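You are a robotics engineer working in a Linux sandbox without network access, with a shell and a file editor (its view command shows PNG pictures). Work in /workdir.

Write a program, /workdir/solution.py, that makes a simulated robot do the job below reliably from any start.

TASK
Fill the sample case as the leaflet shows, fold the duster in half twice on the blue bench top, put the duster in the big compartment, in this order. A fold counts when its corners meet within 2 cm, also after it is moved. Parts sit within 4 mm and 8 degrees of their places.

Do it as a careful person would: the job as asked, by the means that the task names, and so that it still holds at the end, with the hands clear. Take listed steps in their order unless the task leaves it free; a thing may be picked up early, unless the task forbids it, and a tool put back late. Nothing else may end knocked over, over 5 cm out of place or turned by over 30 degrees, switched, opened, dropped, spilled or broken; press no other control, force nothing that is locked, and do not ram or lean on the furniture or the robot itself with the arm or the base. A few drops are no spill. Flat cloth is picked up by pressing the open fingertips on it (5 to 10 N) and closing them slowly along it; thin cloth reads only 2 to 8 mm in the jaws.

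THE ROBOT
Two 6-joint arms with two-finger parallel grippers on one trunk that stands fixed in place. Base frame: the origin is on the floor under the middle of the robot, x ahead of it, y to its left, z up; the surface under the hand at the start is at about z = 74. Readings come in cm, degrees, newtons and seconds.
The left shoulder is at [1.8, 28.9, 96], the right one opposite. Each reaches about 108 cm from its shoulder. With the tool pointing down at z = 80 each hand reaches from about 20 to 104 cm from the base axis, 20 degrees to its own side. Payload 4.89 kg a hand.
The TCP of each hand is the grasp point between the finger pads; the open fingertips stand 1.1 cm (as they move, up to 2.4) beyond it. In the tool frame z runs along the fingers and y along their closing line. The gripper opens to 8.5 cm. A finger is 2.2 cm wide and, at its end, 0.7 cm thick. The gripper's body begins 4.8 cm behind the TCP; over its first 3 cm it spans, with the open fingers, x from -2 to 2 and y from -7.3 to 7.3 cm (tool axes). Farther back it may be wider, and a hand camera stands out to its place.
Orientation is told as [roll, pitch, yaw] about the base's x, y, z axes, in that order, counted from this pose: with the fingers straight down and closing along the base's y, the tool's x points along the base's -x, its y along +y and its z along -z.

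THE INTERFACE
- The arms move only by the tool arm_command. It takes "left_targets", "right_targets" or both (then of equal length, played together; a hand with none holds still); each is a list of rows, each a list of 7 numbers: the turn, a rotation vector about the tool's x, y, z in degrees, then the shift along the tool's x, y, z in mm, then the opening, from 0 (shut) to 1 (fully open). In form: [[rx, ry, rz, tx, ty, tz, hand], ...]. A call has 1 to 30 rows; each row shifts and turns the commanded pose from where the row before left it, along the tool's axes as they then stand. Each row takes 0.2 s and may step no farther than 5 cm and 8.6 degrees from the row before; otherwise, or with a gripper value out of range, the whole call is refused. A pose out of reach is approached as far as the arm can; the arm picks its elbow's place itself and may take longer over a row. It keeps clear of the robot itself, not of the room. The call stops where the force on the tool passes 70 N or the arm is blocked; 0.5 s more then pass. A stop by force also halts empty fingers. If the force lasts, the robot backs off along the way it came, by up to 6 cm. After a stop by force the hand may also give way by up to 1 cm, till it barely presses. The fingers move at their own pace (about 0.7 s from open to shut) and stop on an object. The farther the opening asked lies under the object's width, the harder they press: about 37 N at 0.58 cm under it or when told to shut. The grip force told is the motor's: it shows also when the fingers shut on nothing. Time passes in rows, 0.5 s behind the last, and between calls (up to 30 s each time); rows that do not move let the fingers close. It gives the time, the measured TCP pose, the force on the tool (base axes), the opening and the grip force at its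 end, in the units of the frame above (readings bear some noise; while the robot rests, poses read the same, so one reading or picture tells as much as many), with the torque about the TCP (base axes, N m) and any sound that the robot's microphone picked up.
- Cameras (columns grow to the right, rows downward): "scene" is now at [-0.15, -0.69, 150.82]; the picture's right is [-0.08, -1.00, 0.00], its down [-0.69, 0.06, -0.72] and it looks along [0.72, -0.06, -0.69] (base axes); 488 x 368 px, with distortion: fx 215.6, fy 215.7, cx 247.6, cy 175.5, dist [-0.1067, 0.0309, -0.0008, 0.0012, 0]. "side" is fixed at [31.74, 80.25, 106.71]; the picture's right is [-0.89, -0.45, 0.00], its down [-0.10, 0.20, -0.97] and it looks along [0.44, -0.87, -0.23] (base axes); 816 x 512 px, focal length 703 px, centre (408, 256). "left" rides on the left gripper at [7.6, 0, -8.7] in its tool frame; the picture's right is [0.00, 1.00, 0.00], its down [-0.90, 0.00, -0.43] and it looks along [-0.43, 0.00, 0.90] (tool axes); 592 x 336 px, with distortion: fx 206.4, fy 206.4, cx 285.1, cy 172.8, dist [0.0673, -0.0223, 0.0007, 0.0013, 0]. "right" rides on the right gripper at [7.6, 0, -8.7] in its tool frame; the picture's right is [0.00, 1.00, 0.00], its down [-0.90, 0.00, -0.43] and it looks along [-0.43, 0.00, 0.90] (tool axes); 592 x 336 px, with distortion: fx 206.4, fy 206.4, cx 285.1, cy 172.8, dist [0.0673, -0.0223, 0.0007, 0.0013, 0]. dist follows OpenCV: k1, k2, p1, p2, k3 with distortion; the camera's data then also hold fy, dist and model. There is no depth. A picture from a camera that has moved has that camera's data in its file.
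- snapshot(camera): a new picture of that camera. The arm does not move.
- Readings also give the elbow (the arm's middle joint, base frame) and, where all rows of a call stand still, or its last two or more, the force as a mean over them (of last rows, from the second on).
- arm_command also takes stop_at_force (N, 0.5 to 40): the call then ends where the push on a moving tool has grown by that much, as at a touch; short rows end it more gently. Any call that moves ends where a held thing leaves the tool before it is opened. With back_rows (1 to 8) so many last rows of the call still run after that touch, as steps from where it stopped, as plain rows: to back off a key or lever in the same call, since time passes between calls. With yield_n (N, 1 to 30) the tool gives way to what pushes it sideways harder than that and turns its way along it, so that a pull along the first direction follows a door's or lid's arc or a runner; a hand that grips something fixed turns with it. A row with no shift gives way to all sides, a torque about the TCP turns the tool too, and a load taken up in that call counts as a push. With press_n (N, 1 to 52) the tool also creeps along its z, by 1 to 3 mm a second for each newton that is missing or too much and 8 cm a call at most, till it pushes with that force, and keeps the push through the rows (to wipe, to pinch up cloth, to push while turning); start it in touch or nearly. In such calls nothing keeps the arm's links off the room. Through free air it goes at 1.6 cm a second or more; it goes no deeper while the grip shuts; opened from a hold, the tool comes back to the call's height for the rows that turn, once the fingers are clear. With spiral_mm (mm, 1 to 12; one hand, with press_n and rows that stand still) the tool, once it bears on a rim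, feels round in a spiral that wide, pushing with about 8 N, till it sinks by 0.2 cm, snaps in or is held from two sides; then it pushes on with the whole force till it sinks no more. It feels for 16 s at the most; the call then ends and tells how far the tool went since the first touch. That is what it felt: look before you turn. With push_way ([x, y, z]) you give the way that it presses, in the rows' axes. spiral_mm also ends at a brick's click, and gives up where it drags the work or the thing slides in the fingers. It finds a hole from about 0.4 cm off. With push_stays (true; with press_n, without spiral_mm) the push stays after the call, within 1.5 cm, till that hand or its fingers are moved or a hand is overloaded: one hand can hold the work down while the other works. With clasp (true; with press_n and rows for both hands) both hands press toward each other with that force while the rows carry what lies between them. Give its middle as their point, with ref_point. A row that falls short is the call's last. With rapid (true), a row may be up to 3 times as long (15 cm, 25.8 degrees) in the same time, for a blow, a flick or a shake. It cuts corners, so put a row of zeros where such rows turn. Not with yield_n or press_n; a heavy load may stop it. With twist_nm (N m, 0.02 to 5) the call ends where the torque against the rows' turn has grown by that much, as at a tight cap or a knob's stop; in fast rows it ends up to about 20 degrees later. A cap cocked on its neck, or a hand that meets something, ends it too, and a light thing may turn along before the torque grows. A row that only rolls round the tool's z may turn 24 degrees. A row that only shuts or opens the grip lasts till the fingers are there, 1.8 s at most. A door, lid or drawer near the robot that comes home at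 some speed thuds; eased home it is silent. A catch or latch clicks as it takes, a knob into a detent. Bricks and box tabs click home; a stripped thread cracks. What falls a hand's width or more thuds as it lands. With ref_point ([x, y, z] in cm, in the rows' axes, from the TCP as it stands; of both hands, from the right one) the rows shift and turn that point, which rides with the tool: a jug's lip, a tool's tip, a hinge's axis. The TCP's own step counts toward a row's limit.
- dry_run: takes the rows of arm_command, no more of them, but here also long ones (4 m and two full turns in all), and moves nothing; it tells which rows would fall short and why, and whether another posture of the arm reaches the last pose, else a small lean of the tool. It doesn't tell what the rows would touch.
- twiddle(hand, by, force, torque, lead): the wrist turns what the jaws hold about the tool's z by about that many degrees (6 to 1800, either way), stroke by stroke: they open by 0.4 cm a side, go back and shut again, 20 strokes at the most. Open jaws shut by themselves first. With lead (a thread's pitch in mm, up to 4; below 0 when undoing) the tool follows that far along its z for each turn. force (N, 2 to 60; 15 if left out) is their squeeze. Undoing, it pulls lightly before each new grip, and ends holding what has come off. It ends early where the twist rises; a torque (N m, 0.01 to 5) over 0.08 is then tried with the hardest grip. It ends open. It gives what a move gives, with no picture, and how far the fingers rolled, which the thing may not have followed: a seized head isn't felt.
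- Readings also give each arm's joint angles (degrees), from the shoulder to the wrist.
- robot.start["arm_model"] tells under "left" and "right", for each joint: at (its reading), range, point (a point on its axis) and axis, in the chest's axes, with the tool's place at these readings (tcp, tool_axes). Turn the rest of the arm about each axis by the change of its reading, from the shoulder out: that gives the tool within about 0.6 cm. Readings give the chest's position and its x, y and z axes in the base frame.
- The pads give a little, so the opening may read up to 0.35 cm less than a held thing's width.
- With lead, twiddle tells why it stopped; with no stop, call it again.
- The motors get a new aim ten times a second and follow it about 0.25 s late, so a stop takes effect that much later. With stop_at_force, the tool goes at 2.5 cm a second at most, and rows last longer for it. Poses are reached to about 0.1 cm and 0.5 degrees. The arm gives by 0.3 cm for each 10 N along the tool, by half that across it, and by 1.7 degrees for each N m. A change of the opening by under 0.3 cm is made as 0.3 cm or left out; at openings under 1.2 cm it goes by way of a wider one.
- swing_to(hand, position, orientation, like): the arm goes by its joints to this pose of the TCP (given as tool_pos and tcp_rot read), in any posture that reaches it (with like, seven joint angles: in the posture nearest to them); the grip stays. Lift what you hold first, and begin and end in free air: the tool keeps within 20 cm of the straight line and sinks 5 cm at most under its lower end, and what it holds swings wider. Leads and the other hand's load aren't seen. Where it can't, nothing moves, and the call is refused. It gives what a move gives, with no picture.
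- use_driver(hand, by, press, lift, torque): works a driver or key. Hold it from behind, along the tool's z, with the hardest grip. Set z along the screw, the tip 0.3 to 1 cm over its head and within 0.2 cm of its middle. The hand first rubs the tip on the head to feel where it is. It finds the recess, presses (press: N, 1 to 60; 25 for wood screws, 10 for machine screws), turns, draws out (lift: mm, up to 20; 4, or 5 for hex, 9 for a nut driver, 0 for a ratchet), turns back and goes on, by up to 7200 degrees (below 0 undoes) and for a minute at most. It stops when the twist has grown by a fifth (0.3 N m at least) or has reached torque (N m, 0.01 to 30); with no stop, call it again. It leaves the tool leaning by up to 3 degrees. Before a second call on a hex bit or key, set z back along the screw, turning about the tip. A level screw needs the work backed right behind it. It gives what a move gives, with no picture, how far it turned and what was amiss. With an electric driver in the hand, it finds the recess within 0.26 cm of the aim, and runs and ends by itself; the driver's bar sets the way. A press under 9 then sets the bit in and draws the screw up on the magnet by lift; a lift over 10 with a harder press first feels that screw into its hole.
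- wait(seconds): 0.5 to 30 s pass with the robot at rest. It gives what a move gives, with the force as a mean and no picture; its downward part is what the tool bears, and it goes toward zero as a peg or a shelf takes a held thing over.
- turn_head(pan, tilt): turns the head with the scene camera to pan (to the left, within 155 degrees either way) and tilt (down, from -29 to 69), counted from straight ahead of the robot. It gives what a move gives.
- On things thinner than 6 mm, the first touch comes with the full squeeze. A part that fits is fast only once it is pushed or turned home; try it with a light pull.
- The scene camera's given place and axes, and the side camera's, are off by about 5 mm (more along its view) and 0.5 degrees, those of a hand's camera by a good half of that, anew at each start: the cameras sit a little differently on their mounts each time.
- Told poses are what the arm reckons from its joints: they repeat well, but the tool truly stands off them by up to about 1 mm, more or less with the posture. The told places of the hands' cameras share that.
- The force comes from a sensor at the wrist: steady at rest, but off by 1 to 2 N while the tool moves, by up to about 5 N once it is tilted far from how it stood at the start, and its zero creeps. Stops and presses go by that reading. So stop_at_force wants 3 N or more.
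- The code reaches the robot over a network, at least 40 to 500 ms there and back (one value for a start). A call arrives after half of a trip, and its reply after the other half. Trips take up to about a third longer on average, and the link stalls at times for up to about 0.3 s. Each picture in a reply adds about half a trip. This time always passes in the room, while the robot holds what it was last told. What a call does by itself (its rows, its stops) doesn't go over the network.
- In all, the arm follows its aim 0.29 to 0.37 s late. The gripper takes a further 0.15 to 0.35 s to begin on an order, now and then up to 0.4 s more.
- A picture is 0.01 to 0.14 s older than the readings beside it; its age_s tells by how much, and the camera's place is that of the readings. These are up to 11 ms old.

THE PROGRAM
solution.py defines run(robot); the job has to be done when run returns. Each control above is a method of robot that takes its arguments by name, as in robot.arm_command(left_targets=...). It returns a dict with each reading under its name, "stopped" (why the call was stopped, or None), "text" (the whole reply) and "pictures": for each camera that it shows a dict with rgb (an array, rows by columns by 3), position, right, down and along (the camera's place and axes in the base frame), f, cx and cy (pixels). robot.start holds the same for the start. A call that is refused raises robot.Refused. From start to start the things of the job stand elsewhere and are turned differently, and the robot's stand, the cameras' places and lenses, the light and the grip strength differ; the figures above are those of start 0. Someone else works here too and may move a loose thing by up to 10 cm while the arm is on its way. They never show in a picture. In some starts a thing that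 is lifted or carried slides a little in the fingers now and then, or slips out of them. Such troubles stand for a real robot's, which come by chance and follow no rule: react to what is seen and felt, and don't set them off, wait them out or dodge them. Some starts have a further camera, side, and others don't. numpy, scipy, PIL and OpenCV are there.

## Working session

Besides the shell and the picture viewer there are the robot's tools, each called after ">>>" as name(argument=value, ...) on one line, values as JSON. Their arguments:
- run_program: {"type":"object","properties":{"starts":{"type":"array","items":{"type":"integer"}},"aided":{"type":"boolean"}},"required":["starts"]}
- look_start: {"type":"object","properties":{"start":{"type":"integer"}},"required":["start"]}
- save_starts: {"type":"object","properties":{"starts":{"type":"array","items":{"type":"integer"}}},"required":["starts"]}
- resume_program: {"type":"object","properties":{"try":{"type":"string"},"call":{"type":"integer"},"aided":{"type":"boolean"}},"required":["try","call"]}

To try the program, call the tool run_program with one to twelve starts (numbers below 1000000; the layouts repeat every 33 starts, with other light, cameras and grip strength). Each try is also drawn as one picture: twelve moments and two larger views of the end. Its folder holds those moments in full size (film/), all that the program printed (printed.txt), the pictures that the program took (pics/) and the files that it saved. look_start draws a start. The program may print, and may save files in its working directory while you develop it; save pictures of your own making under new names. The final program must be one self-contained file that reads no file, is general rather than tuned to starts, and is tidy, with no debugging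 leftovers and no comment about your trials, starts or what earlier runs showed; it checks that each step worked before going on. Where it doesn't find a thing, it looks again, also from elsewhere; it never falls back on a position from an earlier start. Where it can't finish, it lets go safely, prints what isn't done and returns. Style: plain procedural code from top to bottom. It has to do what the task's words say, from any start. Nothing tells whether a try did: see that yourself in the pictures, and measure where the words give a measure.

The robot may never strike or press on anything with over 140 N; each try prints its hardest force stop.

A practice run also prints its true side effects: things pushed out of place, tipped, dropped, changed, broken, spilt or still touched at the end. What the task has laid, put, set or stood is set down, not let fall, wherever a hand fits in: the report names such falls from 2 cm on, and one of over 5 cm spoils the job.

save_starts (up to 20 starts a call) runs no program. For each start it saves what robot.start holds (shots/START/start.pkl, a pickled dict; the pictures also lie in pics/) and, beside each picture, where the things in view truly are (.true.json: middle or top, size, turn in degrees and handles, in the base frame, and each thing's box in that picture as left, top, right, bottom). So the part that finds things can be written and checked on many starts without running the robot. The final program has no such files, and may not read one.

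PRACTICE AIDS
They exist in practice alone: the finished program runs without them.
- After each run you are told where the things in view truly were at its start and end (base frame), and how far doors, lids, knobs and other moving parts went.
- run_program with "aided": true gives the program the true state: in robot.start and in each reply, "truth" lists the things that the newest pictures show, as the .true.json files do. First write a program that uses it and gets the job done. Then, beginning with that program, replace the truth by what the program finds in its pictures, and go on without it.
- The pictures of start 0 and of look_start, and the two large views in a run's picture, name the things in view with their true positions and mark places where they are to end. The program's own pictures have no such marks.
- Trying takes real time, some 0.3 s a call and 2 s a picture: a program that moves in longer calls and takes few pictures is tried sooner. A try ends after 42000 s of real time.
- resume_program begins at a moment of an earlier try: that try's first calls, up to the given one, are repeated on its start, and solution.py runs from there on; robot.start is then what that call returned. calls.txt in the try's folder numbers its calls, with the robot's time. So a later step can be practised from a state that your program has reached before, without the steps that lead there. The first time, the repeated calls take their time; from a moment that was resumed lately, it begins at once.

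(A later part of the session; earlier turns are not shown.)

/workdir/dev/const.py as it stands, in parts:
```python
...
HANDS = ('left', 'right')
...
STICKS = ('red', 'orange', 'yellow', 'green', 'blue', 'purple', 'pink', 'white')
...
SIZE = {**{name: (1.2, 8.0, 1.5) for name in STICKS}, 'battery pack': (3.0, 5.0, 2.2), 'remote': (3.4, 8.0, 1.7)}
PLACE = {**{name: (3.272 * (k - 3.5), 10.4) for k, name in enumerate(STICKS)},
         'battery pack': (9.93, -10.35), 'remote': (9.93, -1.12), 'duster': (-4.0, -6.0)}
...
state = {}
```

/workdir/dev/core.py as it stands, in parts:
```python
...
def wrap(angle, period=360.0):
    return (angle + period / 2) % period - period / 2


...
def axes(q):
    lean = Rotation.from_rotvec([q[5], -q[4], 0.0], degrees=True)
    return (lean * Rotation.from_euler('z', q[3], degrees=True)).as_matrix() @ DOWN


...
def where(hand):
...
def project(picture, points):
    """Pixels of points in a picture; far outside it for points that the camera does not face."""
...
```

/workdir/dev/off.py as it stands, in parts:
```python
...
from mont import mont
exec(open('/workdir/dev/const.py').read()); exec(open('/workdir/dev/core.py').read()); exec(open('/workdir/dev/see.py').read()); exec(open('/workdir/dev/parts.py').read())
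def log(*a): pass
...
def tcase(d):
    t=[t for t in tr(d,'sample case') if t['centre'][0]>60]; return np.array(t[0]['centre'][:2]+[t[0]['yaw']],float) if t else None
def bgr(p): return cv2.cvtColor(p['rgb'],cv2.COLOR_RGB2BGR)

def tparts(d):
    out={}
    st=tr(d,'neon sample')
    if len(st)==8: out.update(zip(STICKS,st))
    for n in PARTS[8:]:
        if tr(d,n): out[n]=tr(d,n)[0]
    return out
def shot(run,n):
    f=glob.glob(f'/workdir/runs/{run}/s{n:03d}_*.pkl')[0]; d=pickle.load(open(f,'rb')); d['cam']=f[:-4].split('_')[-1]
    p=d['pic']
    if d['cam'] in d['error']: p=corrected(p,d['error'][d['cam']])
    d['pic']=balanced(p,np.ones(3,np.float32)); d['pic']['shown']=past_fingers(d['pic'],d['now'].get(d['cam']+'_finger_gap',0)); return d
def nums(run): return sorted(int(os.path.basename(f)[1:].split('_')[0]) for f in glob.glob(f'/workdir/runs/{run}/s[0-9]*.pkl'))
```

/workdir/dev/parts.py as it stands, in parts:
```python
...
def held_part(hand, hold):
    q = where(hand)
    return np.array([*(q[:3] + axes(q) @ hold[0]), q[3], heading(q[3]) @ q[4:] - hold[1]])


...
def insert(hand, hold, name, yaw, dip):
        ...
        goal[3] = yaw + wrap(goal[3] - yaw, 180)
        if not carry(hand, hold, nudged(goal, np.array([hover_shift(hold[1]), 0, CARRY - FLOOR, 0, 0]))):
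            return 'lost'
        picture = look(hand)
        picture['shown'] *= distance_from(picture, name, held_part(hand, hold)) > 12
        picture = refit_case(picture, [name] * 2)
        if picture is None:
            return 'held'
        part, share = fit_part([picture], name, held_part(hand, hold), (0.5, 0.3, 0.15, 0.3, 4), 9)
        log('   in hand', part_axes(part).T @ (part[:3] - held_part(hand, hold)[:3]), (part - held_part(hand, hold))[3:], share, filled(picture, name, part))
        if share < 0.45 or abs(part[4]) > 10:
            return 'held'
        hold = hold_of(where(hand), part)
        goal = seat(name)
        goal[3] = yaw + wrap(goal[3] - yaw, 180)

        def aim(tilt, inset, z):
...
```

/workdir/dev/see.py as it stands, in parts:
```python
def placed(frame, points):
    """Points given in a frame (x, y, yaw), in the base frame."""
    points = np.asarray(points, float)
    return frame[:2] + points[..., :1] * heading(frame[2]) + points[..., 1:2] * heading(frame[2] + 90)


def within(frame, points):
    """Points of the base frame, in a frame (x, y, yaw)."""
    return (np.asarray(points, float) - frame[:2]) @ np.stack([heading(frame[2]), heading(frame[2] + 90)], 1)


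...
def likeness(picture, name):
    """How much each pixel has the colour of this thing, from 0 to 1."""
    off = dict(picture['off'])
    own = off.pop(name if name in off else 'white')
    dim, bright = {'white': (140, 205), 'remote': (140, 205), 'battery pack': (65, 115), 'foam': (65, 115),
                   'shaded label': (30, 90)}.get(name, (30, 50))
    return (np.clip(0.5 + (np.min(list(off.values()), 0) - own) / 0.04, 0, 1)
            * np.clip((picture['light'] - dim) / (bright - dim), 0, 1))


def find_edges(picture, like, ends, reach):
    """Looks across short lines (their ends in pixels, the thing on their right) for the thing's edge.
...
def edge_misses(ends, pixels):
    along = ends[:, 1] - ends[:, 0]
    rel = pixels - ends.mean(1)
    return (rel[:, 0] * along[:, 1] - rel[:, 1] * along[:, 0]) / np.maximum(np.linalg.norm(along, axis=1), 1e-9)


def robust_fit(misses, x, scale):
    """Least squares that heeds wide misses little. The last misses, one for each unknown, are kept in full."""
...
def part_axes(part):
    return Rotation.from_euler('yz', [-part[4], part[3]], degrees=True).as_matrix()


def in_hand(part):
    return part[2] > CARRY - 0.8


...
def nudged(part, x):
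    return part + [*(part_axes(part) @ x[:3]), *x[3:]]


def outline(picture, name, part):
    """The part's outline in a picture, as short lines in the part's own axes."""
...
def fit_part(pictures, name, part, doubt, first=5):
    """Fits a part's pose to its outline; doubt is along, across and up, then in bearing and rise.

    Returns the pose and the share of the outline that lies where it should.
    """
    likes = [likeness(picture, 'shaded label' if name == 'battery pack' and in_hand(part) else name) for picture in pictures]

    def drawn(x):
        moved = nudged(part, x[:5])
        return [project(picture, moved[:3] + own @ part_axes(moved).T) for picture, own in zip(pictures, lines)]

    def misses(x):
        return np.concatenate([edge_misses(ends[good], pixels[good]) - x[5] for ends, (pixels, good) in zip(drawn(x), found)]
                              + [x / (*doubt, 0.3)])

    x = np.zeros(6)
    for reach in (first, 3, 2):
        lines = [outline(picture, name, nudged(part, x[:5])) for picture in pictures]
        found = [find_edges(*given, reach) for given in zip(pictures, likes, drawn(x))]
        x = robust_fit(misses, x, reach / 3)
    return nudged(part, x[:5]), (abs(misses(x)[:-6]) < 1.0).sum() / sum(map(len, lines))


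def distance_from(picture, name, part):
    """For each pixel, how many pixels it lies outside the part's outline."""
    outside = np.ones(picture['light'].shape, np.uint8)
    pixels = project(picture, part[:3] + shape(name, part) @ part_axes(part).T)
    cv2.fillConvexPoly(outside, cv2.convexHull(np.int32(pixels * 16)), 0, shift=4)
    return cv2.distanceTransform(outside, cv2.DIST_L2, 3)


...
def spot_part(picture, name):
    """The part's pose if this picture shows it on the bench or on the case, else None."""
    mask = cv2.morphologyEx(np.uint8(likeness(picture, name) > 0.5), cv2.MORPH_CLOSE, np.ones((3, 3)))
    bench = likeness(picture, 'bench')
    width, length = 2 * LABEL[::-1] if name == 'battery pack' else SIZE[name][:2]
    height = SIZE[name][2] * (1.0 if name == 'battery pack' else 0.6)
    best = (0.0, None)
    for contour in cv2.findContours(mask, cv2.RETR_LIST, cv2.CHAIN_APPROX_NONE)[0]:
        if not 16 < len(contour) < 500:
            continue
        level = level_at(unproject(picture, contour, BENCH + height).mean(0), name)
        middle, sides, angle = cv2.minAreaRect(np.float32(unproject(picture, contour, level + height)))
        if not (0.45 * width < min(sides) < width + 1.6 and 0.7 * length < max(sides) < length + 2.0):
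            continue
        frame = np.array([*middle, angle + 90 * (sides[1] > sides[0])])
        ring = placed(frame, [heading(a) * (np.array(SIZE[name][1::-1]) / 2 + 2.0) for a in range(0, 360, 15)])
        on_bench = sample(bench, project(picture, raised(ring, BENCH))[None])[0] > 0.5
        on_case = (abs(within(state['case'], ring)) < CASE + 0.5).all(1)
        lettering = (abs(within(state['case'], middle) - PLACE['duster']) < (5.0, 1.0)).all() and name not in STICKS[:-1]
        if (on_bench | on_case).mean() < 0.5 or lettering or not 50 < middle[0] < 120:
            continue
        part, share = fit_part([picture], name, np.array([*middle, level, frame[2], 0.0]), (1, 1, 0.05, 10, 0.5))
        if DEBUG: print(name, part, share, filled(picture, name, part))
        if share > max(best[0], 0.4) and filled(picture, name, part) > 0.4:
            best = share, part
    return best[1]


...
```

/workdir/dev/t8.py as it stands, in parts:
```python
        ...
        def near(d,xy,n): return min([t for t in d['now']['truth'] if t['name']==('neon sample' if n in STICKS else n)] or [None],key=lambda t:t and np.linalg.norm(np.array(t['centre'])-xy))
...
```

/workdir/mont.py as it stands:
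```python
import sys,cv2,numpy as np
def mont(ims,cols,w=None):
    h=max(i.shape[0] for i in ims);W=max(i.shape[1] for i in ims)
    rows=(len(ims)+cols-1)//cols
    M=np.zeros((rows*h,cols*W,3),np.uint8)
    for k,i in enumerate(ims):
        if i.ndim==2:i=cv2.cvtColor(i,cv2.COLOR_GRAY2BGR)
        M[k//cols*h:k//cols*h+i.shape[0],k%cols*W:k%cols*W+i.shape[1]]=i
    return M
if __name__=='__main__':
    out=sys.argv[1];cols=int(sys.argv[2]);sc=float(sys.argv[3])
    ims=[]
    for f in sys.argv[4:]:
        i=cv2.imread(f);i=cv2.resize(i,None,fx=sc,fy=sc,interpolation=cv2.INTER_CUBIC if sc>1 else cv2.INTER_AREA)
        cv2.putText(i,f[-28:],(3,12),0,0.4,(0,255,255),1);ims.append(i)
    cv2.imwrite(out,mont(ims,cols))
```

```bash
cd /workdir; grep -A40 "^green" runs/009_start25/log.txt | head -36 | cut -c1-150; echo; grep -A40 "^remote" runs/009_start24/log.txt | head -32 | cut -c1-150; echo; grep -B4 "passed its limit" runs/009_start15/log.txt | cut -c1-130 | head -24
cat > tmp/a.py <<'E'
exec(open('/workdir/dev/off.py').read())
ims=[]
for r,a,b in (('009_start25',72,102),('009_start24',490,520)):
    ns=[n for n in nums(r) if a<=n<=b][-4:]; print(ns)
    for n in ns:
        d=shot(r,n); ims.append(bgr(d['pic'])); print(n,tcase(d))
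cv2.imwrite('tmp/a.png',mont(ims,2))
E
python3 tmp/a.py
```

```text
green [103.81, -17.42, 74.0, 111.08, 0.0] #85 145.3
   case [80.99, -5.14, 175.08] 1.0 [-0.0, -0.02, 0.03, 0.02, -0.01, -0.01]
   relay ('right', np.float64(141.07607103226596), -35, -8) [74.0, -27.14, 74.0, 150.0, 0.0]
   seen [104.18, -17.48, 74.0, 112.56, 0.01] for [103.81, -17.42, 74.0, 111.08, 0.0]
   touch 0.02
   gap 1.2
green [74.0, -27.14, 74.0, 150.0, 0.0] #99 175.2
   way ('right', 0) (np.float64(445.08053415254403), 9.0)
   seen [74.54, -27.45, 74.0, 160.03, 0.0] for [74.0, -27.14, 74.0, 150.0, 0.0]
   touch 0.02
   gap 1.15
   case [84.03, -6.55, 160.57] 0.47 [0.0, 0.01, -0.02, -0.02, 0.01, -0.0]
   outcome held
   spot case [74.95, -3.27, 159.09] 0.8 1.0
green [74.65, -27.25, 74.0, 159.68, 0.0] #115 202.8
   way ('right', 0) (np.float64(429.08753609979397), 9.0)
   seen [74.64, -27.45, 73.99, 159.88, 0.04] for [74.65, -27.25, 74.0, 159.68, 0.0]
   touch 0.02
   gap 1.15
   case [74.97, -3.31, 159.22] 0.99 [-0.0, 0.03, -0.06, -0.04, -0.03, -0.01]
   in hand [0.01, -0.03, -0.05] [-0.05, 0.35] 0.81 0.71
   entry [-0.03, 0.03]
   dipped [0.01, -0.06] [-0.7, -0.2, 1.2]
   half [-0.2, -0.3, 0.3]
   depth 0.53 0.15 [0.4, -0.3, 0.9]
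   outcome in
   case [74.9, -3.31, 158.95] 1.0 [-0.0, 0.04, -0.08, -0.04, -0.02, -0.01]
   check 0.87 0.0
blue [67.3, -49.42, 74.0, 41.07, 0.02] #133 230.8
   way ('right', 0) (np.float64(428.9515624620898), 9.0)
   seen [67.35, -49.8, 74.0, 40.98, -0.01] for [67.3, -49.42, 74.0, 41.07, 0.02]
   touch 0.01
   gap 1.15
   case [74.96, -3.34, 159.04] 1.0 [0.0, 0.03, -0.06, -0.04, -0.06, -0.03]
   in hand [-0.0, -0.07, -0.05] [-0.02, 0.23] 0.81 0.78
   entry [0.08, 0.07]

remote [85.3, -26.19, 74.0, 75.06, -0.01] #488 831.2
   way ('right', 0) (np.float64(352.4889657099178), 9.0)
   seen [85.75, -26.63, 73.98, 74.95, -0.23] for [85.3, -26.19, 74.0, 75.06, -0.01]
   touch -0.01
   gap 3.4
   case [86.26, 3.41, 262.8] 0.82 [0.0, 0.0, -0.0, 0.0, -0.01, -0.0]
   in hand [0.13, 0.12, -0.17] [-0.01, -9.62] 0.52 0.52
   entry [-0.09, -0.03]
   dipped [0.01, 0.03] [-0.2, -2.5, 2.8]
   case [86.29, 3.4, 262.75] 0.86 [0.0, 0.0, -0.0, 0.0, -0.01, -0.01]
   in hand [-0.12, -0.04, -0.17] [-0.08, -2.18] 0.57 0.47
   entry [-0.04, -0.06]
   dipped [0.02, -0.04] [0.3, -2.1, 2.2]
   case [86.28, 3.4, 262.75] 0.89 [0.0, 0.01, -0.01, -0.0, 0.0, 0.0]
   in hand [0.09, -0.0, -0.09] [-0.09, 0.67] 0.57 0.48
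   entry [0.03, -0.01]
   dipped [0.02, -0.0] [0.4, -1.8, 2.8]
   case [86.26, 3.38, 262.77] 0.86 [-0.0, -0.02, 0.02, 0.01, 0.0, 0.0]
   in hand [0.03, 0.01, -0.06] [-0.05, 0.12] 0.55 0.47
   entry [0.02, 0.0]
   dipped [0.01, -0.02] [-0.8, -1.7, 2.5]
   outcome held
   stopped: stopped in row 9 (right hand): the held thing left the tool
   spot case [85.44, -4.17, 272.77] 0.65 0.84
remote [84.73, -16.56, 75.3, 43.96, -0.02] #517 874.7
   case [85.44, -4.31, 272.85] 0.89 [-0.0, -0.01, 0.02, 0.01, 0.0, 0.0]
   relay ('right', np.float64(43.964888641404336), 0, 0) [78.0, -24.31, 74.0, 0.0, 0.0]
   seen [84.73, -16.78, 75.3, 39.37, -0.05] for [84.73, -16.56, 75.3, 43.96, -0.02]
   touch 0.88
   gap 3.64
remote [78.0, -24.31, 74.0, 0.0, 0.0] #530 894.4
   way ('right', 0) (np.float64(362.85015462609), 9.0)

   case [79.4, 2.05, 3.07] 0.78 [-0.01, -0.05, 0.08, 0.06, -0.08, -0.05]
   relay ('left', np.float64(272.99905239030784), 0, 0) [68.0, 24.05, 74.0, 0.0, 0.0]
   seen [70.61, 12.01, 74.49, 93.46, 0.14] for [70.63, 11.91, 74.5, 93.0, 0.0]
   touch 0.81
   stopped: stopped in row 1 (left hand): the force on the tool passed its limit at 70 N (the readings are from 
--
   relay ('left', np.float64(273.33782458729416), 0, 0) [68.0, 24.1, 74.0, 0.0, 0.0]
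   seen [70.49, 12.03, 74.49, 94.2, 0.09] for [70.59, 11.41, 75.3, 93.34, -0.06]
   touch 0.78
   gap 0.71
   stopped: stopped in row 1 (left hand): the force on the tool passed its limit at 70 N (the readings are from 
--
   case [79.36, 2.05, 3.1] 0.77 [-0.01, -0.06, 0.09, 0.06, -0.07, -0.04]
   relay ('left', np.float64(273.48530727141673), 0, 0) [68.0, 24.05, 74.0, 0.0, 0.0]
   seen [70.47, 12.13, 74.5, 93.42, -0.01] for [70.58, 11.41, 75.3, 93.49, -0.06]
   touch 0.77
   stopped: stopped in row 1 (left hand): the force on the tool passed its limit at 70 N (the readings are from 
--
   case [79.37, 2.07, 3.11] 0.77 [-0.01, -0.07, 0.11, 0.07, -0.08, -0.05]
   relay ('left', np.float64(272.7221045297845), 0, 0) [68.0, 24.07, 74.0, 0.0, 0.0]
   seen [73.85, 12.19, 74.5, 93.45, 0.03] for [73.95, 11.57, 75.3, 92.72, -0.05]
   touch 0.79
   stopped: stopped in row 1 (left hand): the force on the tool passed its limit at 70 N (the readings are from 
--
[85, 87, 89, 101]
85 [ 81.   -5.1 175. ]
87 [ 81.   -5.1 175. ]
89 [ 81.   -5.1 175. ]
101 [ 74.9  -3.3 159. ]
[506, 510, 517, 519]
506 [ 86.4   3.4 -97. ]
510 [ 86.4   3.4 -97. ]
517 [ 85.6  -4.3 -87. ]
519 [ 85.6  -4.3 -87. ]
```

View /workdir/tmp/a.png

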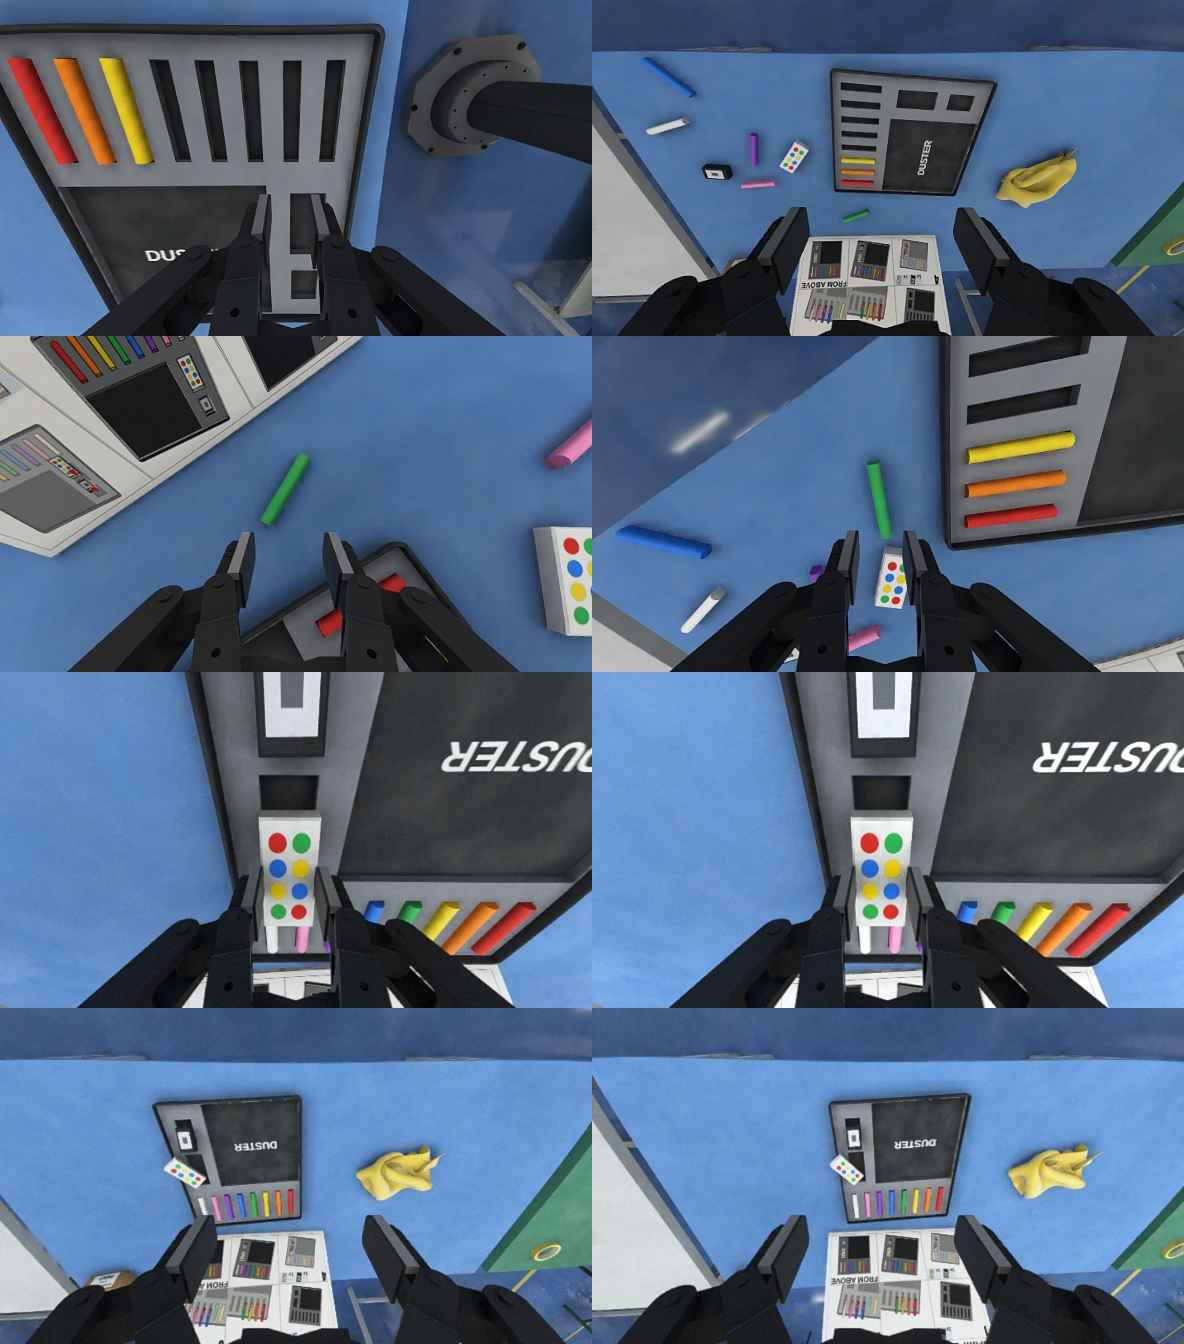

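```bash
cd /workdir; cat > tmp/a.py <<'E'
exec(open('/workdir/dev/off.py').read())
d=shot('009_start24',506); print(tparts(d)['remote']); print(tparts(d)['white']); print(d['now'].keys())
E
python3 tmp/a.py; cat dev/t8.py
```

```text
{'name': 'remote', 'centre': [85.3, -6.6, 77.8], 'size': [3.4, 8.0, 1.7], 'yaw': -97.0, 'tilt': 11, 'foot_top_z': [76.2, 79.5]}
{'name': 'neon sample', 'centre': [95.2, -9.3, 75.3], 'size': [1.2, 8.0, 1.5], 'yaw': -97.0, 'tilt': 0, 'foot_top_z': [74.5, 76.0]}
dict_keys(['stopped', 'time_s', 'left_tool_pos', 'left_tcp_rot', 'left_wrist_force', 'left_wrist_torque', 'left_finger_gap', 'left_grip_force', 'left_joint angles', 'left_elbow', 'right_tool_pos', 'right_tcp_rot', 'right_wrist_force', 'right_wrist_torque', 'right_finger_gap', 'right_grip_force', 'right_joint angles', 'right_elbow', 'chest position', 'chest axes', 'head pan, tilt', 'truth', "left joints allow a turn about the tool's z of", "right joints allow a turn about the tool's z of", 'taken', 'stopped in row 5 (right hand)', 'left_mean force', 'right_mean force', 'stopped in row 8 (right hand)', 'stopped in row 5 (left hand)', 'stopped in row 4 (left hand)', 'stopped in row 11 (left hand)', 'stopped in row 8 (left hand)', 'stopped in row 3 (left hand)', 'stopped in row 1 (left hand)', 'stopped in row 4 (right hand)', 'stopped in row 7 (right hand)', 'stopped in row 3 (right hand)', 'stopped in row 9 (right hand)', 'stopped in row 1 (right hand)'])
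exec(open('/workdir/dev/off.py').read())
import re
A={k:[] for k in ('pick','hand','seat')}
for s in [0,2,4,5,6,7,16,20]:
    S=shots(f'008_start{s}')
    names=[m.group(1) for m in re.finditer(r'(\w+) plan \(',open(f'runs/008_start{s}/log.txt').read())]
    names=[n if n!='battery' else 'battery pack' for n in names]
    for k,n in enumerate(names):
        a,b,c=S[2+3*k:5+3*k]; empty=[m for m in PARTS if m not in names[:k]]
        def near(d,xy,n): return min([t for t in d['now']['truth'] if t['name']==('neon sample' if n in STICKS else n)] or [None],key=lambda t:t and np.linalg.norm(np.array(t['centre'])-xy))
        state['case']=tcase(S[1])
        if b['now'][b['cam']+'_finger_gap']<0.5: continue
        state['now']=b['now']; w=where(b['cam']); t=near(b,w[:3],n)
        true=np.array([*t['centre'][:2],t['centre'][2]-t['size'][2]/2,w[3],0])
        D=(0.5,0.3,0.15,0.5,4)
        f0,sh=fit_part([b['pic']],n,true,D,9)
        f1,sh1=fit_part([b['pic']],n,nudged(true,np.array([0.4,0,-0.2,0,4])),D,9)
        cs,e,shc=fit_case([b['pic']],tcase(b),empty)
        end=lambda f:part_axes(true).T@(nudged(f,np.array([-SIZE[n][1]/2,0,0,0,0]))[:3]-nudged(true,np.array([-SIZE[n][1]/2,0,0,0,0]))[:3])
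        dc=within(np.array([0,0,w[3]]),placed(cs,PLACE[n])-placed(tcase(b),PLACE[n]))
        A['hand'].append((s,n,*(end(f0)[:2]-dc),end(f0)[2],f0[4],sh,*(end(f1)-end(f0))[[0,2]],f1[4]-f0[4],sh1,shc))
        for d in (b,c):
            state['case'],e,shc=fit_case([d['pic']],tcase(d),[m for m in empty if m!=n],0.3); d['pic']=corrected(d['pic'],e)
            for m in names[:k+(d is c)]:
                g=seat(m); rel=part_axes(g).T@(d['pic']['position']-g[:3]); uv=project(d['pic'],[nudged(g,np.array([e,0,0,0,0]))[:3] for e in(-4.5,4.5)])
                if not 0.45<abs(rel[1])/rel[2]<1.3 or not ((uv>5)&(uv<(585,205))).all(): continue
                t=near(d,g[:3],m)
                if np.linalg.norm(t['centre']-g[:3])>2.5: continue
                A['seat'].append((t['foot_top_z'][1]-t['size'][2]-74.5,s,m,filled(d['pic'],m,g),overflow(d['pic'],m),rel[1]/rel[2]))
H=np.array([a[2:] for a in A['hand']]); print('hand: near end rel slot(3) rise share | redo dx dz rise share | case share')
for kind in (STICKS,('battery pack',),('remote',)):
    m=[a[1] in kind for a in A['hand']]; print(kind[0]); print(np.percentile(H[m],[0,50,100],axis=0))
ok=np.array([a[3:] for a in A['seat'] if a[0]<0.15]); print('seated',len(ok)); print(np.percentile(ok,[0,5,50,95,100],axis=0))
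bad=np.array([a[3:] for a in A['seat'] if a[0]>=0.15]); print(len(bad)); [print(a[1],a[2],np.array([a[0],*a[3:]])) for a in sorted([a for a in A['seat'] if a[0]>=0.15],key=lambda a:a[4])[:4]]; [print('ok',a[1],a[2],np.array([a[0],*a[3:]])) for a in sorted([a for a in A['seat'] if a[0]<0.15],key=lambda a:-a[4])[:4]]
```

```bash
cd /workdir; cat > dev/t12.py <<'E'
exec(open('/workdir/dev/off.py').read())
import os
if not os.path.exists('tmp/inhand.pkl'):
    items=[]
    for r in sorted(glob.glob('runs/00[89]_start*')):
        r=os.path.basename(r); cnt={}
        for n in nums(r):
            f=glob.glob(f'runs/{r}/s{n:03d}_*.pkl')[0]; cam=f[:-4].split('_')[-1]; d=pickle.load(open(f,'rb'))
            if cam not in HANDS or d['now'][cam+'_grip_force']<5 or d['now'][cam+'_finger_gap']<0.9: continue
            state['now']=d['now']; w=where(cam)
            ts=[t for t in d['now'].get('truth') or [] if t['name'] in('neon sample','remote','battery pack') and np.linalg.norm(np.array(t['centre'])-w[:3])<3.5]
            if not ts: continue
            t=ts[0]; name=t['name']
            if name=='neon sample':
                if d['case'] is None: continue
                name=min(STICKS,key=lambda s:np.linalg.norm(placed(d['case'],PLACE[s])-w[:2]))
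            if t['tilt']>1 or cnt.get(name,0)>=2: continue
            cnt[name]=cnt.get(name,0)+1
            items.append((r,n,name,t))
    pickle.dump(items,open('tmp/inhand.pkl','wb'))
items=pickle.load(open('tmp/inhand.pkl','rb'))
exec(open('tmp/patch.py').read())
rng=np.random.default_rng(0)
for kind in sys.argv[1:]:
    R=[]
    for r,n,name,t in items:
        if name.split()[0]!=kind: continue
        d=shot(r,n); state['now']=d['now']; state['case']=d['case'] if d['case'] is not None else tcase(d); w=where(d['cam'])
        true=np.array([*t['centre'][:2],t['centre'][2]-t['size'][2]/2,w[3],0])
        end=lambda f:part_axes(true).T@(nudged(f,np.array([-SIZE[name][1]/2,0,0,0,0]))[:3]-nudged(true,np.array([-SIZE[name][1]/2,0,0,0,0]))[:3])
        row_=[]
        for off in (-0.6,0,0.6):
            f,sh=fit_part([d['pic']],name,nudged(true,np.array([off,0,0,0,0])),(0.5,0.3,0.15,0.3,4),9)
            row_+=[end(f)[0],end(f)[2],f[4],sh]
        R.append(row_)
    print(kind,len(R)); print(np.percentile(R,[0,10,50,90,100],axis=0))
E
echo > tmp/patch.py; time python3 dev/t12.py white remote battery pink blue
```

```text
Traceback (most recent call last):
  File "/workdir/dev/t12.py", line 15, in <module>
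    if d['case'] is None: continue
       ~^^^^^^^^
KeyError: 'case'

real	0m0.629s
user	0m0.749s
sys	0m0.053s
```

```bash
cd /workdir; sed -i "s/if d\['case'\] is None: continue/d['case']=d.get('case') if d.get('case') is not None else tcase(d)\n                if d['case'] is None: continue/; s/state\['case'\]=d\['case'\] if d\['case'\] is not None else tcase(d)/state['case']=d['case'] if d.get('case') is not None else tcase(d)/" dev/t12.py; sed -i "s/if d\['cam'\] in d\['error'\]:/if d['cam'] in d.get('error',{}):/" dev/off.py; time python3 dev/t12.py white remote battery pink blue
```

```text
white 23
[[-0.29 -0.16 -0.89  0.45 -0.26 -0.2  -5.69  0.71 -0.05 -0.34 -6.14  0.59]
 [-0.14 -0.13 -0.51  0.56 -0.06 -0.15 -0.47  0.74 -0.02 -0.22 -5.33  0.62]
 [-0.03 -0.06  0.2   0.79  0.02 -0.1   0.38  0.79  0.18 -0.12  0.2   0.78]
 [ 0.1  -0.02  2.07  0.87  0.25 -0.04  2.69  0.87  0.41  0.23  3.2   0.87]
 [ 0.26  0.04  3.47  0.89  0.39  0.28  3.34  0.89  0.72  0.3   3.96  0.89]]
remote 21
[[-1.41 -0.12 -2.73  0.25 -0.28 -0.07 -8.73  0.55  0.03 -0.27 -8.53  0.35]
 [-0.29 -0.04 -2.59  0.53 -0.2  -0.04 -2.48  0.78  0.05 -0.09 -6.21  0.55]
 [ 0.03  0.03 -1.78  0.82  0.05  0.03 -1.68  0.84  0.14 -0.01 -1.71  0.82]
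 [ 0.13  0.16 -0.81  0.85  0.21  0.23 -0.78  0.89  0.42  0.34  1.24  0.89]
 [ 0.34  0.17  0.15  0.89  0.4   0.52 -0.44  0.9   0.51  0.48  3.46  0.9 ]]
battery 24
[[-0.61 -0.15 -1.48  0.38 -0.22 -0.2  -1.16  0.8  -0.04 -0.24 -0.88  0.38]
 [-0.24 -0.14 -0.85  0.84 -0.03 -0.18 -0.64  0.98  0.02 -0.21 -0.43  0.92]
 [ 0.02 -0.1  -0.11  1.    0.07 -0.15  0.07  1.    0.12 -0.18  0.32  1.  ]
 [ 0.1  -0.01  0.55  1.    0.16 -0.04  0.97  1.    0.35 -0.09  1.05  1.  ]
 [ 0.12  0.05  0.9   1.    0.42  0.06  1.18  1.    0.62  0.02  1.52  1.  ]]
pink 21
[[-0.31 -0.18 -0.68  0.4  -0.3  -0.23 -0.41  0.66 -0.01 -0.28 -4.7   0.44]
 [-0.14 -0.16 -0.22  0.43 -0.09 -0.2  -0.2   0.7   0.02 -0.24 -3.55  0.53]
 [-0.05 -0.09  0.48  0.75  0.01 -0.1   0.52  0.76  0.13 -0.11  0.44  0.72]
 [ 0.06 -0.01  2.45  0.85  0.29 -0.05  2.27  0.86  0.31  0.12  2.53  0.85]
 [ 0.09 -0.01  2.99  0.89  0.41 -0.04  4.44  0.91  0.43  0.2   4.59  0.91]]
blue 16
[[-0.24 -0.15 -1.28  0.73 -0.23 -0.22 -1.05  0.72 -0.1  -0.27 -4.39  0.59]
 [-0.15 -0.14 -0.82  0.75 -0.15 -0.18 -0.61  0.72 -0.01 -0.25 -1.23  0.65]
 [-0.02 -0.06 -0.01  0.8  -0.01 -0.11  0.35  0.81  0.08 -0.11  0.25  0.78]
 [ 0.18  0.05  1.58  0.91  0.23  0.01  1.81  0.9   0.27  0.03  1.21  0.9 ]
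 [ 0.33  0.08  3.24  0.94  0.34  0.06  3.86  0.94  0.36  0.16  4.19  0.97]]
real	0m16.946s
user	0m15.196s
sys	0m0.805s
```

```bash
cd /workdir; cat > tmp/patch.py <<'E'
_like=likeness
RAMP=eval(os.environ.get('RAMP','(60,220)')); RISE=float(os.environ.get('RISE',4)); MULTI=eval(os.environ.get('MULTI','(0,)'))
def likeness(picture,name):
    if name not in('white','remote'): return _like(picture,name)
    off=dict(picture['off']); own=off.pop('white'); dim,bright=RAMP
    return (np.clip(0.5 + (np.min(list(off.values()), 0) - own) / 0.04, 0, 1)* np.clip((picture['light'] - dim) / (bright - dim), 0, 1))
_fit=fit_part
def fit_part(pictures,name,part,doubt,first=5):
    doubt=(*doubt[:4],RISE)
    return max((_fit(pictures,name,nudged(part,np.array([o,0,0,0,0])),doubt,first) for o in MULTI),key=lambda f:f[1]-abs(f[0][4])/100)
E
for cfg in "(60,220) 4 (0,)" "(60,220) 1.5 (0,)" "(60,220) 2 (0,-0.6,0.6)" "(140,205) 2 (0,-0.6,0.6)"; do set -- $cfg; echo "== $cfg"; RAMP=$1 RISE=$2 MULTI=$3 python3 dev/t12.py white remote; done;  RISE=2 MULTI="(0,-0.6,0.6)" python3 dev/t12.py pink battery
```

```text
== (60,220) 4 (0,)
white 23
[[-0.27 -0.17 -0.95  0.73 -0.24 -0.2  -0.66  0.73 -0.05 -0.41 -5.52  0.62]
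 [-0.1  -0.12 -0.55  0.79 -0.06 -0.16 -0.33  0.79 -0.01 -0.23 -4.32  0.66]
 [-0.02 -0.07  0.27  0.85 -0.01 -0.11  0.55  0.85  0.14 -0.1   0.22  0.82]
 [ 0.15 -0.01  2.58  0.89  0.17 -0.05  2.74  0.89  0.41  0.16  3.69  0.89]
 [ 0.35  0.05  3.24  0.91  0.37 -0.01  3.53  0.91  0.73  0.26  6.3   0.91]]
remote 21
[[-1.15 -0.07 -5.44  0.34 -0.27 -0.09 -2.54  0.76 -0.19 -0.33 -5.53  0.49]
 [-0.28 -0.04 -2.53  0.79 -0.2  -0.04 -2.21  0.8   0.05 -0.16 -2.24  0.56]
 [ 0.04  0.02 -1.73  0.83  0.06 -0.01 -1.5   0.84  0.09 -0.04 -1.42  0.82]
 [ 0.13  0.14 -1.01  0.85  0.21  0.13 -0.7   0.88  0.42  0.2   1.56  0.88]
 [ 0.39  0.4  -0.7   0.9   0.4   0.25 -0.42  0.9   0.57  0.34  7.67  0.9 ]]
== (60,220) 1.5 (0,)
white 23
[[-0.28 -0.09 -0.7   0.78 -0.26 -0.14 -0.52  0.75 -0.13 -0.19 -3.63  0.62]
 [-0.12 -0.07 -0.35  0.79 -0.09 -0.11 -0.22  0.79 -0.04 -0.15 -2.14  0.7 ]
 [-0.01 -0.05  0.14  0.85  0.   -0.07  0.32  0.85  0.12 -0.09  0.18  0.84]
 [ 0.14  0.02  0.98  0.89  0.16  0.01  1.28  0.89  0.46 -0.01  0.81  0.89]
 [ 0.35  0.07  1.73  0.91  0.35  0.05  1.62  0.91  0.85  0.02  1.73  0.91]]
remote 21
[[-1.38 -0.12 -1.87  0.23 -0.25 -0.14 -1.82  0.79 -0.18 -0.17 -3.83  0.45]
 [-0.26 -0.1  -1.79  0.79 -0.19 -0.12 -1.69  0.8   0.   -0.14 -1.66  0.6 ]
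 [ 0.06 -0.05 -1.23  0.84  0.07 -0.06 -1.15  0.84  0.12 -0.09 -0.97  0.82]
 [ 0.15  0.06 -0.67  0.88  0.21  0.1  -0.57  0.88  0.41  0.08 -0.24  0.88]
 [ 0.4   0.12 -0.42  0.9   0.42  0.23 -0.34  0.9   0.73  0.21  1.17  0.9 ]]
== (60,220) 2 (0,-0.6,0.6)
white 23
[[-0.3  -0.1  -0.61  0.77 -0.28 -0.1  -0.3   0.77 -0.26 -0.15 -0.3   0.74]
 [-0.11 -0.09 -0.28  0.82 -0.11 -0.09 -0.16  0.83 -0.07 -0.12 -0.14  0.81]
 [-0.   -0.06  0.16  0.85  0.01 -0.07  0.24  0.85  0.02 -0.09  0.42  0.85]
 [ 0.16 -0.02  1.52  0.89  0.16 -0.03  1.48  0.89  0.16 -0.05  1.72  0.89]
 [ 0.36  0.    2.34  0.91  0.36  0.    2.34  0.91  0.36 -0.02  2.26  0.91]]
remote 21
[[-0.27 -0.11 -2.16  0.79 -0.26 -0.13 -2.07  0.79 -0.26 -0.15 -2.07  0.79]
 [-0.2  -0.09 -1.92  0.8  -0.18 -0.09 -1.89  0.8  -0.18 -0.13 -1.89  0.8 ]
 [ 0.07 -0.03 -1.31  0.84  0.08 -0.05 -1.27  0.84  0.08 -0.05 -1.16  0.84]
 [ 0.21  0.11 -0.63  0.88  0.21  0.11 -0.63  0.88  0.21  0.11 -0.63  0.88]
 [ 0.41  0.24 -0.38  0.9   0.43  0.22 -0.3   0.9   0.45  0.22 -0.3   0.9 ]]
== (140,205) 2 (0,-0.6,0.6)
white 23
[[-0.26 -0.11 -4.11  0.71 -0.26 -0.12 -4.04  0.75 -0.26 -0.14 -4.04  0.74]
 [-0.12 -0.08 -0.41  0.75 -0.12 -0.09 -0.32  0.77 -0.08 -0.12 -0.31  0.77]
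 [ 0.01 -0.06  0.22  0.8   0.01 -0.06  0.22  0.81  0.02 -0.08  0.22  0.81]
 [ 0.2  -0.01  1.56  0.87  0.22 -0.03  1.56  0.87  0.33 -0.03  1.08  0.87]
 [ 0.43  0.07  2.29  0.89  0.45  0.04  2.41  0.89  0.7   0.04  2.41  0.89]]
remote 21
[[-0.26 -0.1  -2.81  0.53 -0.26 -0.11 -2.14  0.53 -0.26 -0.11 -2.14  0.53]
 [-0.2  -0.06 -2.06  0.8  -0.2  -0.09 -1.94  0.8  -0.2  -0.09 -1.94  0.8 ]
 [ 0.07 -0.02 -1.42  0.84  0.07 -0.04 -1.32  0.84  0.07 -0.04 -1.32  0.84]
 [ 0.21  0.13 -0.68  0.89  0.22  0.13 -0.68  0.89  0.22  0.13 -0.68  0.89]
 [ 0.57  0.25 -0.38  0.9   0.61  0.25 -0.4   0.9   0.61  0.25 -0.4   0.9 ]]
pink 21
[[-0.32 -0.16 -0.24  0.69 -0.32 -0.16 -0.24  0.69 -0.31 -0.16 -0.24  0.67]
 [-0.12 -0.11 -0.16  0.72 -0.12 -0.12 -0.11  0.73 -0.1  -0.12 -0.03  0.72]
 [-0.01 -0.05  0.24  0.76 -0.01 -0.06  0.24  0.76  0.01 -0.08  0.41  0.76]
 [ 0.23 -0.02  1.79  0.89  0.24 -0.02  1.79  0.89  0.24 -0.05  1.79  0.86]
 [ 0.41 -0.    2.85  0.91  0.42 -0.    2.85  0.91  0.42 -0.04  2.85  0.91]]
battery 24
[[-0.34 -0.19 -0.95  0.8  -0.22 -0.2  -0.7   0.8  -0.22 -0.2  -0.7   0.8 ]
 [-0.08 -0.16 -0.52  0.98 -0.06 -0.19 -0.41  0.98  0.02 -0.19 -0.35  0.98]
 [ 0.06 -0.12 -0.04  1.    0.08 -0.12  0.02  1.    0.08 -0.16  0.05  1.  ]
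 [ 0.16  0.02  0.59  1.    0.19 -0.02  0.61  1.    0.19 -0.04  0.76  1.  ]
 [ 0.41  0.08  1.04  1.    0.41  0.08  1.04  1.    0.41  0.08  1.04  1.  ]]
```

```bash
cd /workdir; python3 - <<'E'
import re
s=open('dev/see.py').read()
s=s.replace("""    dim, bright = {'white': (140, 205), 'remote': (140, 205), 'battery pack': (65, 115), 'foam': (65, 115),
                   'shaded label': (30, 90)}.get(name, (30, 50))""","""    dim, bright = {'white': (140, 205), 'remote': (140, 205), 'battery pack': (65, 115), 'foam': (65, 115),
                   'shaded white': (60, 220), 'shaded label': (30, 90)}.get(name, (30, 50))""")
s=s.replace("""    likes = [likeness(picture, 'shaded label' if name == 'battery pack' and in_hand(part) else name) for picture in pictures]
""","""    shade = {'white': 'shaded white'}
    if in_hand(part):
        shade.update({'battery pack': 'shaded label', 'remote': 'shaded white'})
    likes = [likeness(picture, shade.get(name, name)) for picture in pictures]
""")
open('dev/see.py','w').write(s)
E
cat > dev/t13.py <<'E'
exec(open('/workdir/dev/off.py').read())
if not os.path.exists('tmp/near.pkl'):
    items=[]
    for r in sorted(glob.glob('runs/009_start*')):
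        r=os.path.basename(r); cnt={}
        for n in nums(r):
            f=glob.glob(f'runs/{r}/s{n:03d}_*.pkl')[0]; cam=f[:-4].split('_')[-1]; d=pickle.load(open(f,'rb'))
            if d['now'][cam+'_grip_force']>5: continue
            state['now']=d['now']; w=where(cam); aim=w[:3]+10.5*axes(w)[:,2]
            ts=[t for t in d['now'].get('truth') or [] if t['name'] in('neon sample','remote','battery pack') and np.linalg.norm(np.array(t['centre'])-aim)<2.5 and t['foot_top_z'][0]<74.2]
            if not ts: continue
            t=ts[0]; name=t['name']
            if name=='neon sample':
                d=shot(r,n); uv=project(d['pic'],np.array(t['centre'])+[0,0,0.6]).astype(int)
                name=min(STICKS,key=lambda s:d['pic']['off'][s][uv[1],uv[0]])
            if cnt.get(name,0)>=3: continue
            cnt[name]=cnt.get(name,0)+1
            items.append((r,n,name,t))
    pickle.dump(items,open('tmp/near.pkl','wb'))
items=pickle.load(open('tmp/near.pkl','rb'))
exec(open('tmp/patch.py').read())
for kind in sys.argv[1:]:
    R=[]
    for r,n,name,t in items:
        if name.split()[0]!=kind: continue
        d=shot(r,n); state['now']=d['now']; state['case']=d['case']; w=where(d['cam'])
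        f=spot_part(d['pic'],name)
        if f is None: print('none',r,n); continue
        R.append([*within(np.array([*t['centre'][:2],w[3]]),f[:2]),wrap(f[3]-t['yaw']-90,180)])
    print(kind,len(R)); print(np.percentile(R,[0,10,50,90,100],axis=0).T)
E
echo > tmp/patch.py; python3 dev/t13.py white remote battery pink blue red
```

```text
white 15
[[-0.1  -0.09  0.04  0.75  0.82]
 [-0.09 -0.05  0.05  0.1   0.15]
 [-0.5  -0.37  0.01  0.21  0.39]]
remote 12
[[-0.17 -0.12 -0.04 -0.01  0.05]
 [-0.05 -0.02  0.04  0.1   0.11]
 [-0.74 -0.54 -0.03  0.38  0.42]]
battery 22
[[-0.15 -0.11 -0.01  0.06  0.22]
 [-0.13 -0.1   0.02  0.1   0.12]
 [-0.6  -0.58 -0.11  0.36  0.48]]
pink 11
[[-0.08 -0.04 -0.    0.05  0.1 ]
 [-0.06 -0.05  0.03  0.12  0.12]
 [-0.72 -0.48  0.11  0.39  0.49]]
blue 9
[[-0.11 -0.04  0.01  0.17  0.2 ]
 [-0.05 -0.04  0.01  0.1   0.12]
 [-0.66 -0.6  -0.14  0.05  0.06]]
red 14
[[-0.18 -0.07 -0.    0.14  0.17]
 [-0.13 -0.07  0.02  0.08  0.09]
 [-0.49 -0.42 -0.14  0.34  0.67]]
```

```bash
cd /workdir; python3 - <<'E'
s=open('dev/see.py').read()
a=s.index("def fit_part("); b=s.index("def distance_from(")
s=s[:a]+'''def fit_part(picture, name, part, doubt, first=5):
    """Fits a part's pose to its outline; doubt is along, across and up, then in bearing and rise.

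    Returns the pose and the share of the outline that lies where it should.
    """
    shade = {'white': 'shaded white'}
    if in_hand(part):
        shade.update({'battery pack': 'shaded label', 'remote': 'shaded white'})
    like = likeness(picture, shade.get(name, name))

    def drawn(x):
        moved = nudged(part, x[:5])
        return project(picture, moved[:3] + lines @ part_axes(moved).T)

    def misses(x):
        return np.concatenate([edge_misses(drawn(x)[good], pixels[good]) - x[5], x / (*doubt, 0.3)])

    fits = []
    for along in (0.0, -0.6, 0.6):
        x = np.array([along, 0, 0, 0, 0, 0])
        for reach in (first, 3, 2):
            lines = outline(picture, name, nudged(part, x[:5]))
            pixels, good = find_edges(picture, like, drawn(x), reach)
            x = robust_fit(misses, x, reach / 3)
        fits.append((nudged(part, x[:5]), (abs(misses(x)[:-6]) < 1.0).sum() / len(lines)))
    return max(fits, key=lambda fit: fit[1] - abs(fit[0][4] - part[4]) / 100)


'''+s[b:]
s=s.replace("fit_part([picture], name,","fit_part(picture, name,")
open('dev/see.py','w').write(s)
s=open('dev/parts.py').read()
s=s.replace("fit_part([picture], name, held_part(hand, hold), (0.5, 0.3, 0.15, 0.3, 4), 9)","fit_part(picture, name, held_part(hand, hold), (0.5, 0.3, 0.15, 0.3, 2), 9)")
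open('dev/parts.py','w').write(s)
E
time python3 dev/t13.py white remote battery pink red
```

```text
white 15
[[-0.1  -0.09 -0.    0.08  0.14]
 [-0.09 -0.05  0.05  0.09  0.15]
 [-0.42 -0.32  0.01  0.2   0.38]]
remote 12
[[-0.17 -0.12 -0.04 -0.    0.05]
 [-0.05 -0.02  0.04  0.1   0.11]
 [-0.76 -0.54 -0.02  0.37  0.39]]
battery 22
[[-0.15 -0.11 -0.01  0.06  0.22]
 [-0.13 -0.1   0.02  0.1   0.12]
 [-0.61 -0.58 -0.13  0.37  0.51]]
pink 11
[[-0.08 -0.04 -0.    0.05  0.1 ]
 [-0.06 -0.05  0.03  0.12  0.12]
 [-0.72 -0.48  0.15  0.4   0.51]]
red 14
[[-0.18 -0.07 -0.    0.13  0.17]
 [-0.13 -0.07  0.02  0.08  0.09]
 [-0.49 -0.41 -0.14  0.34  0.67]]
real	0m14.071s
user	0m12.961s
sys	0m0.162s
```

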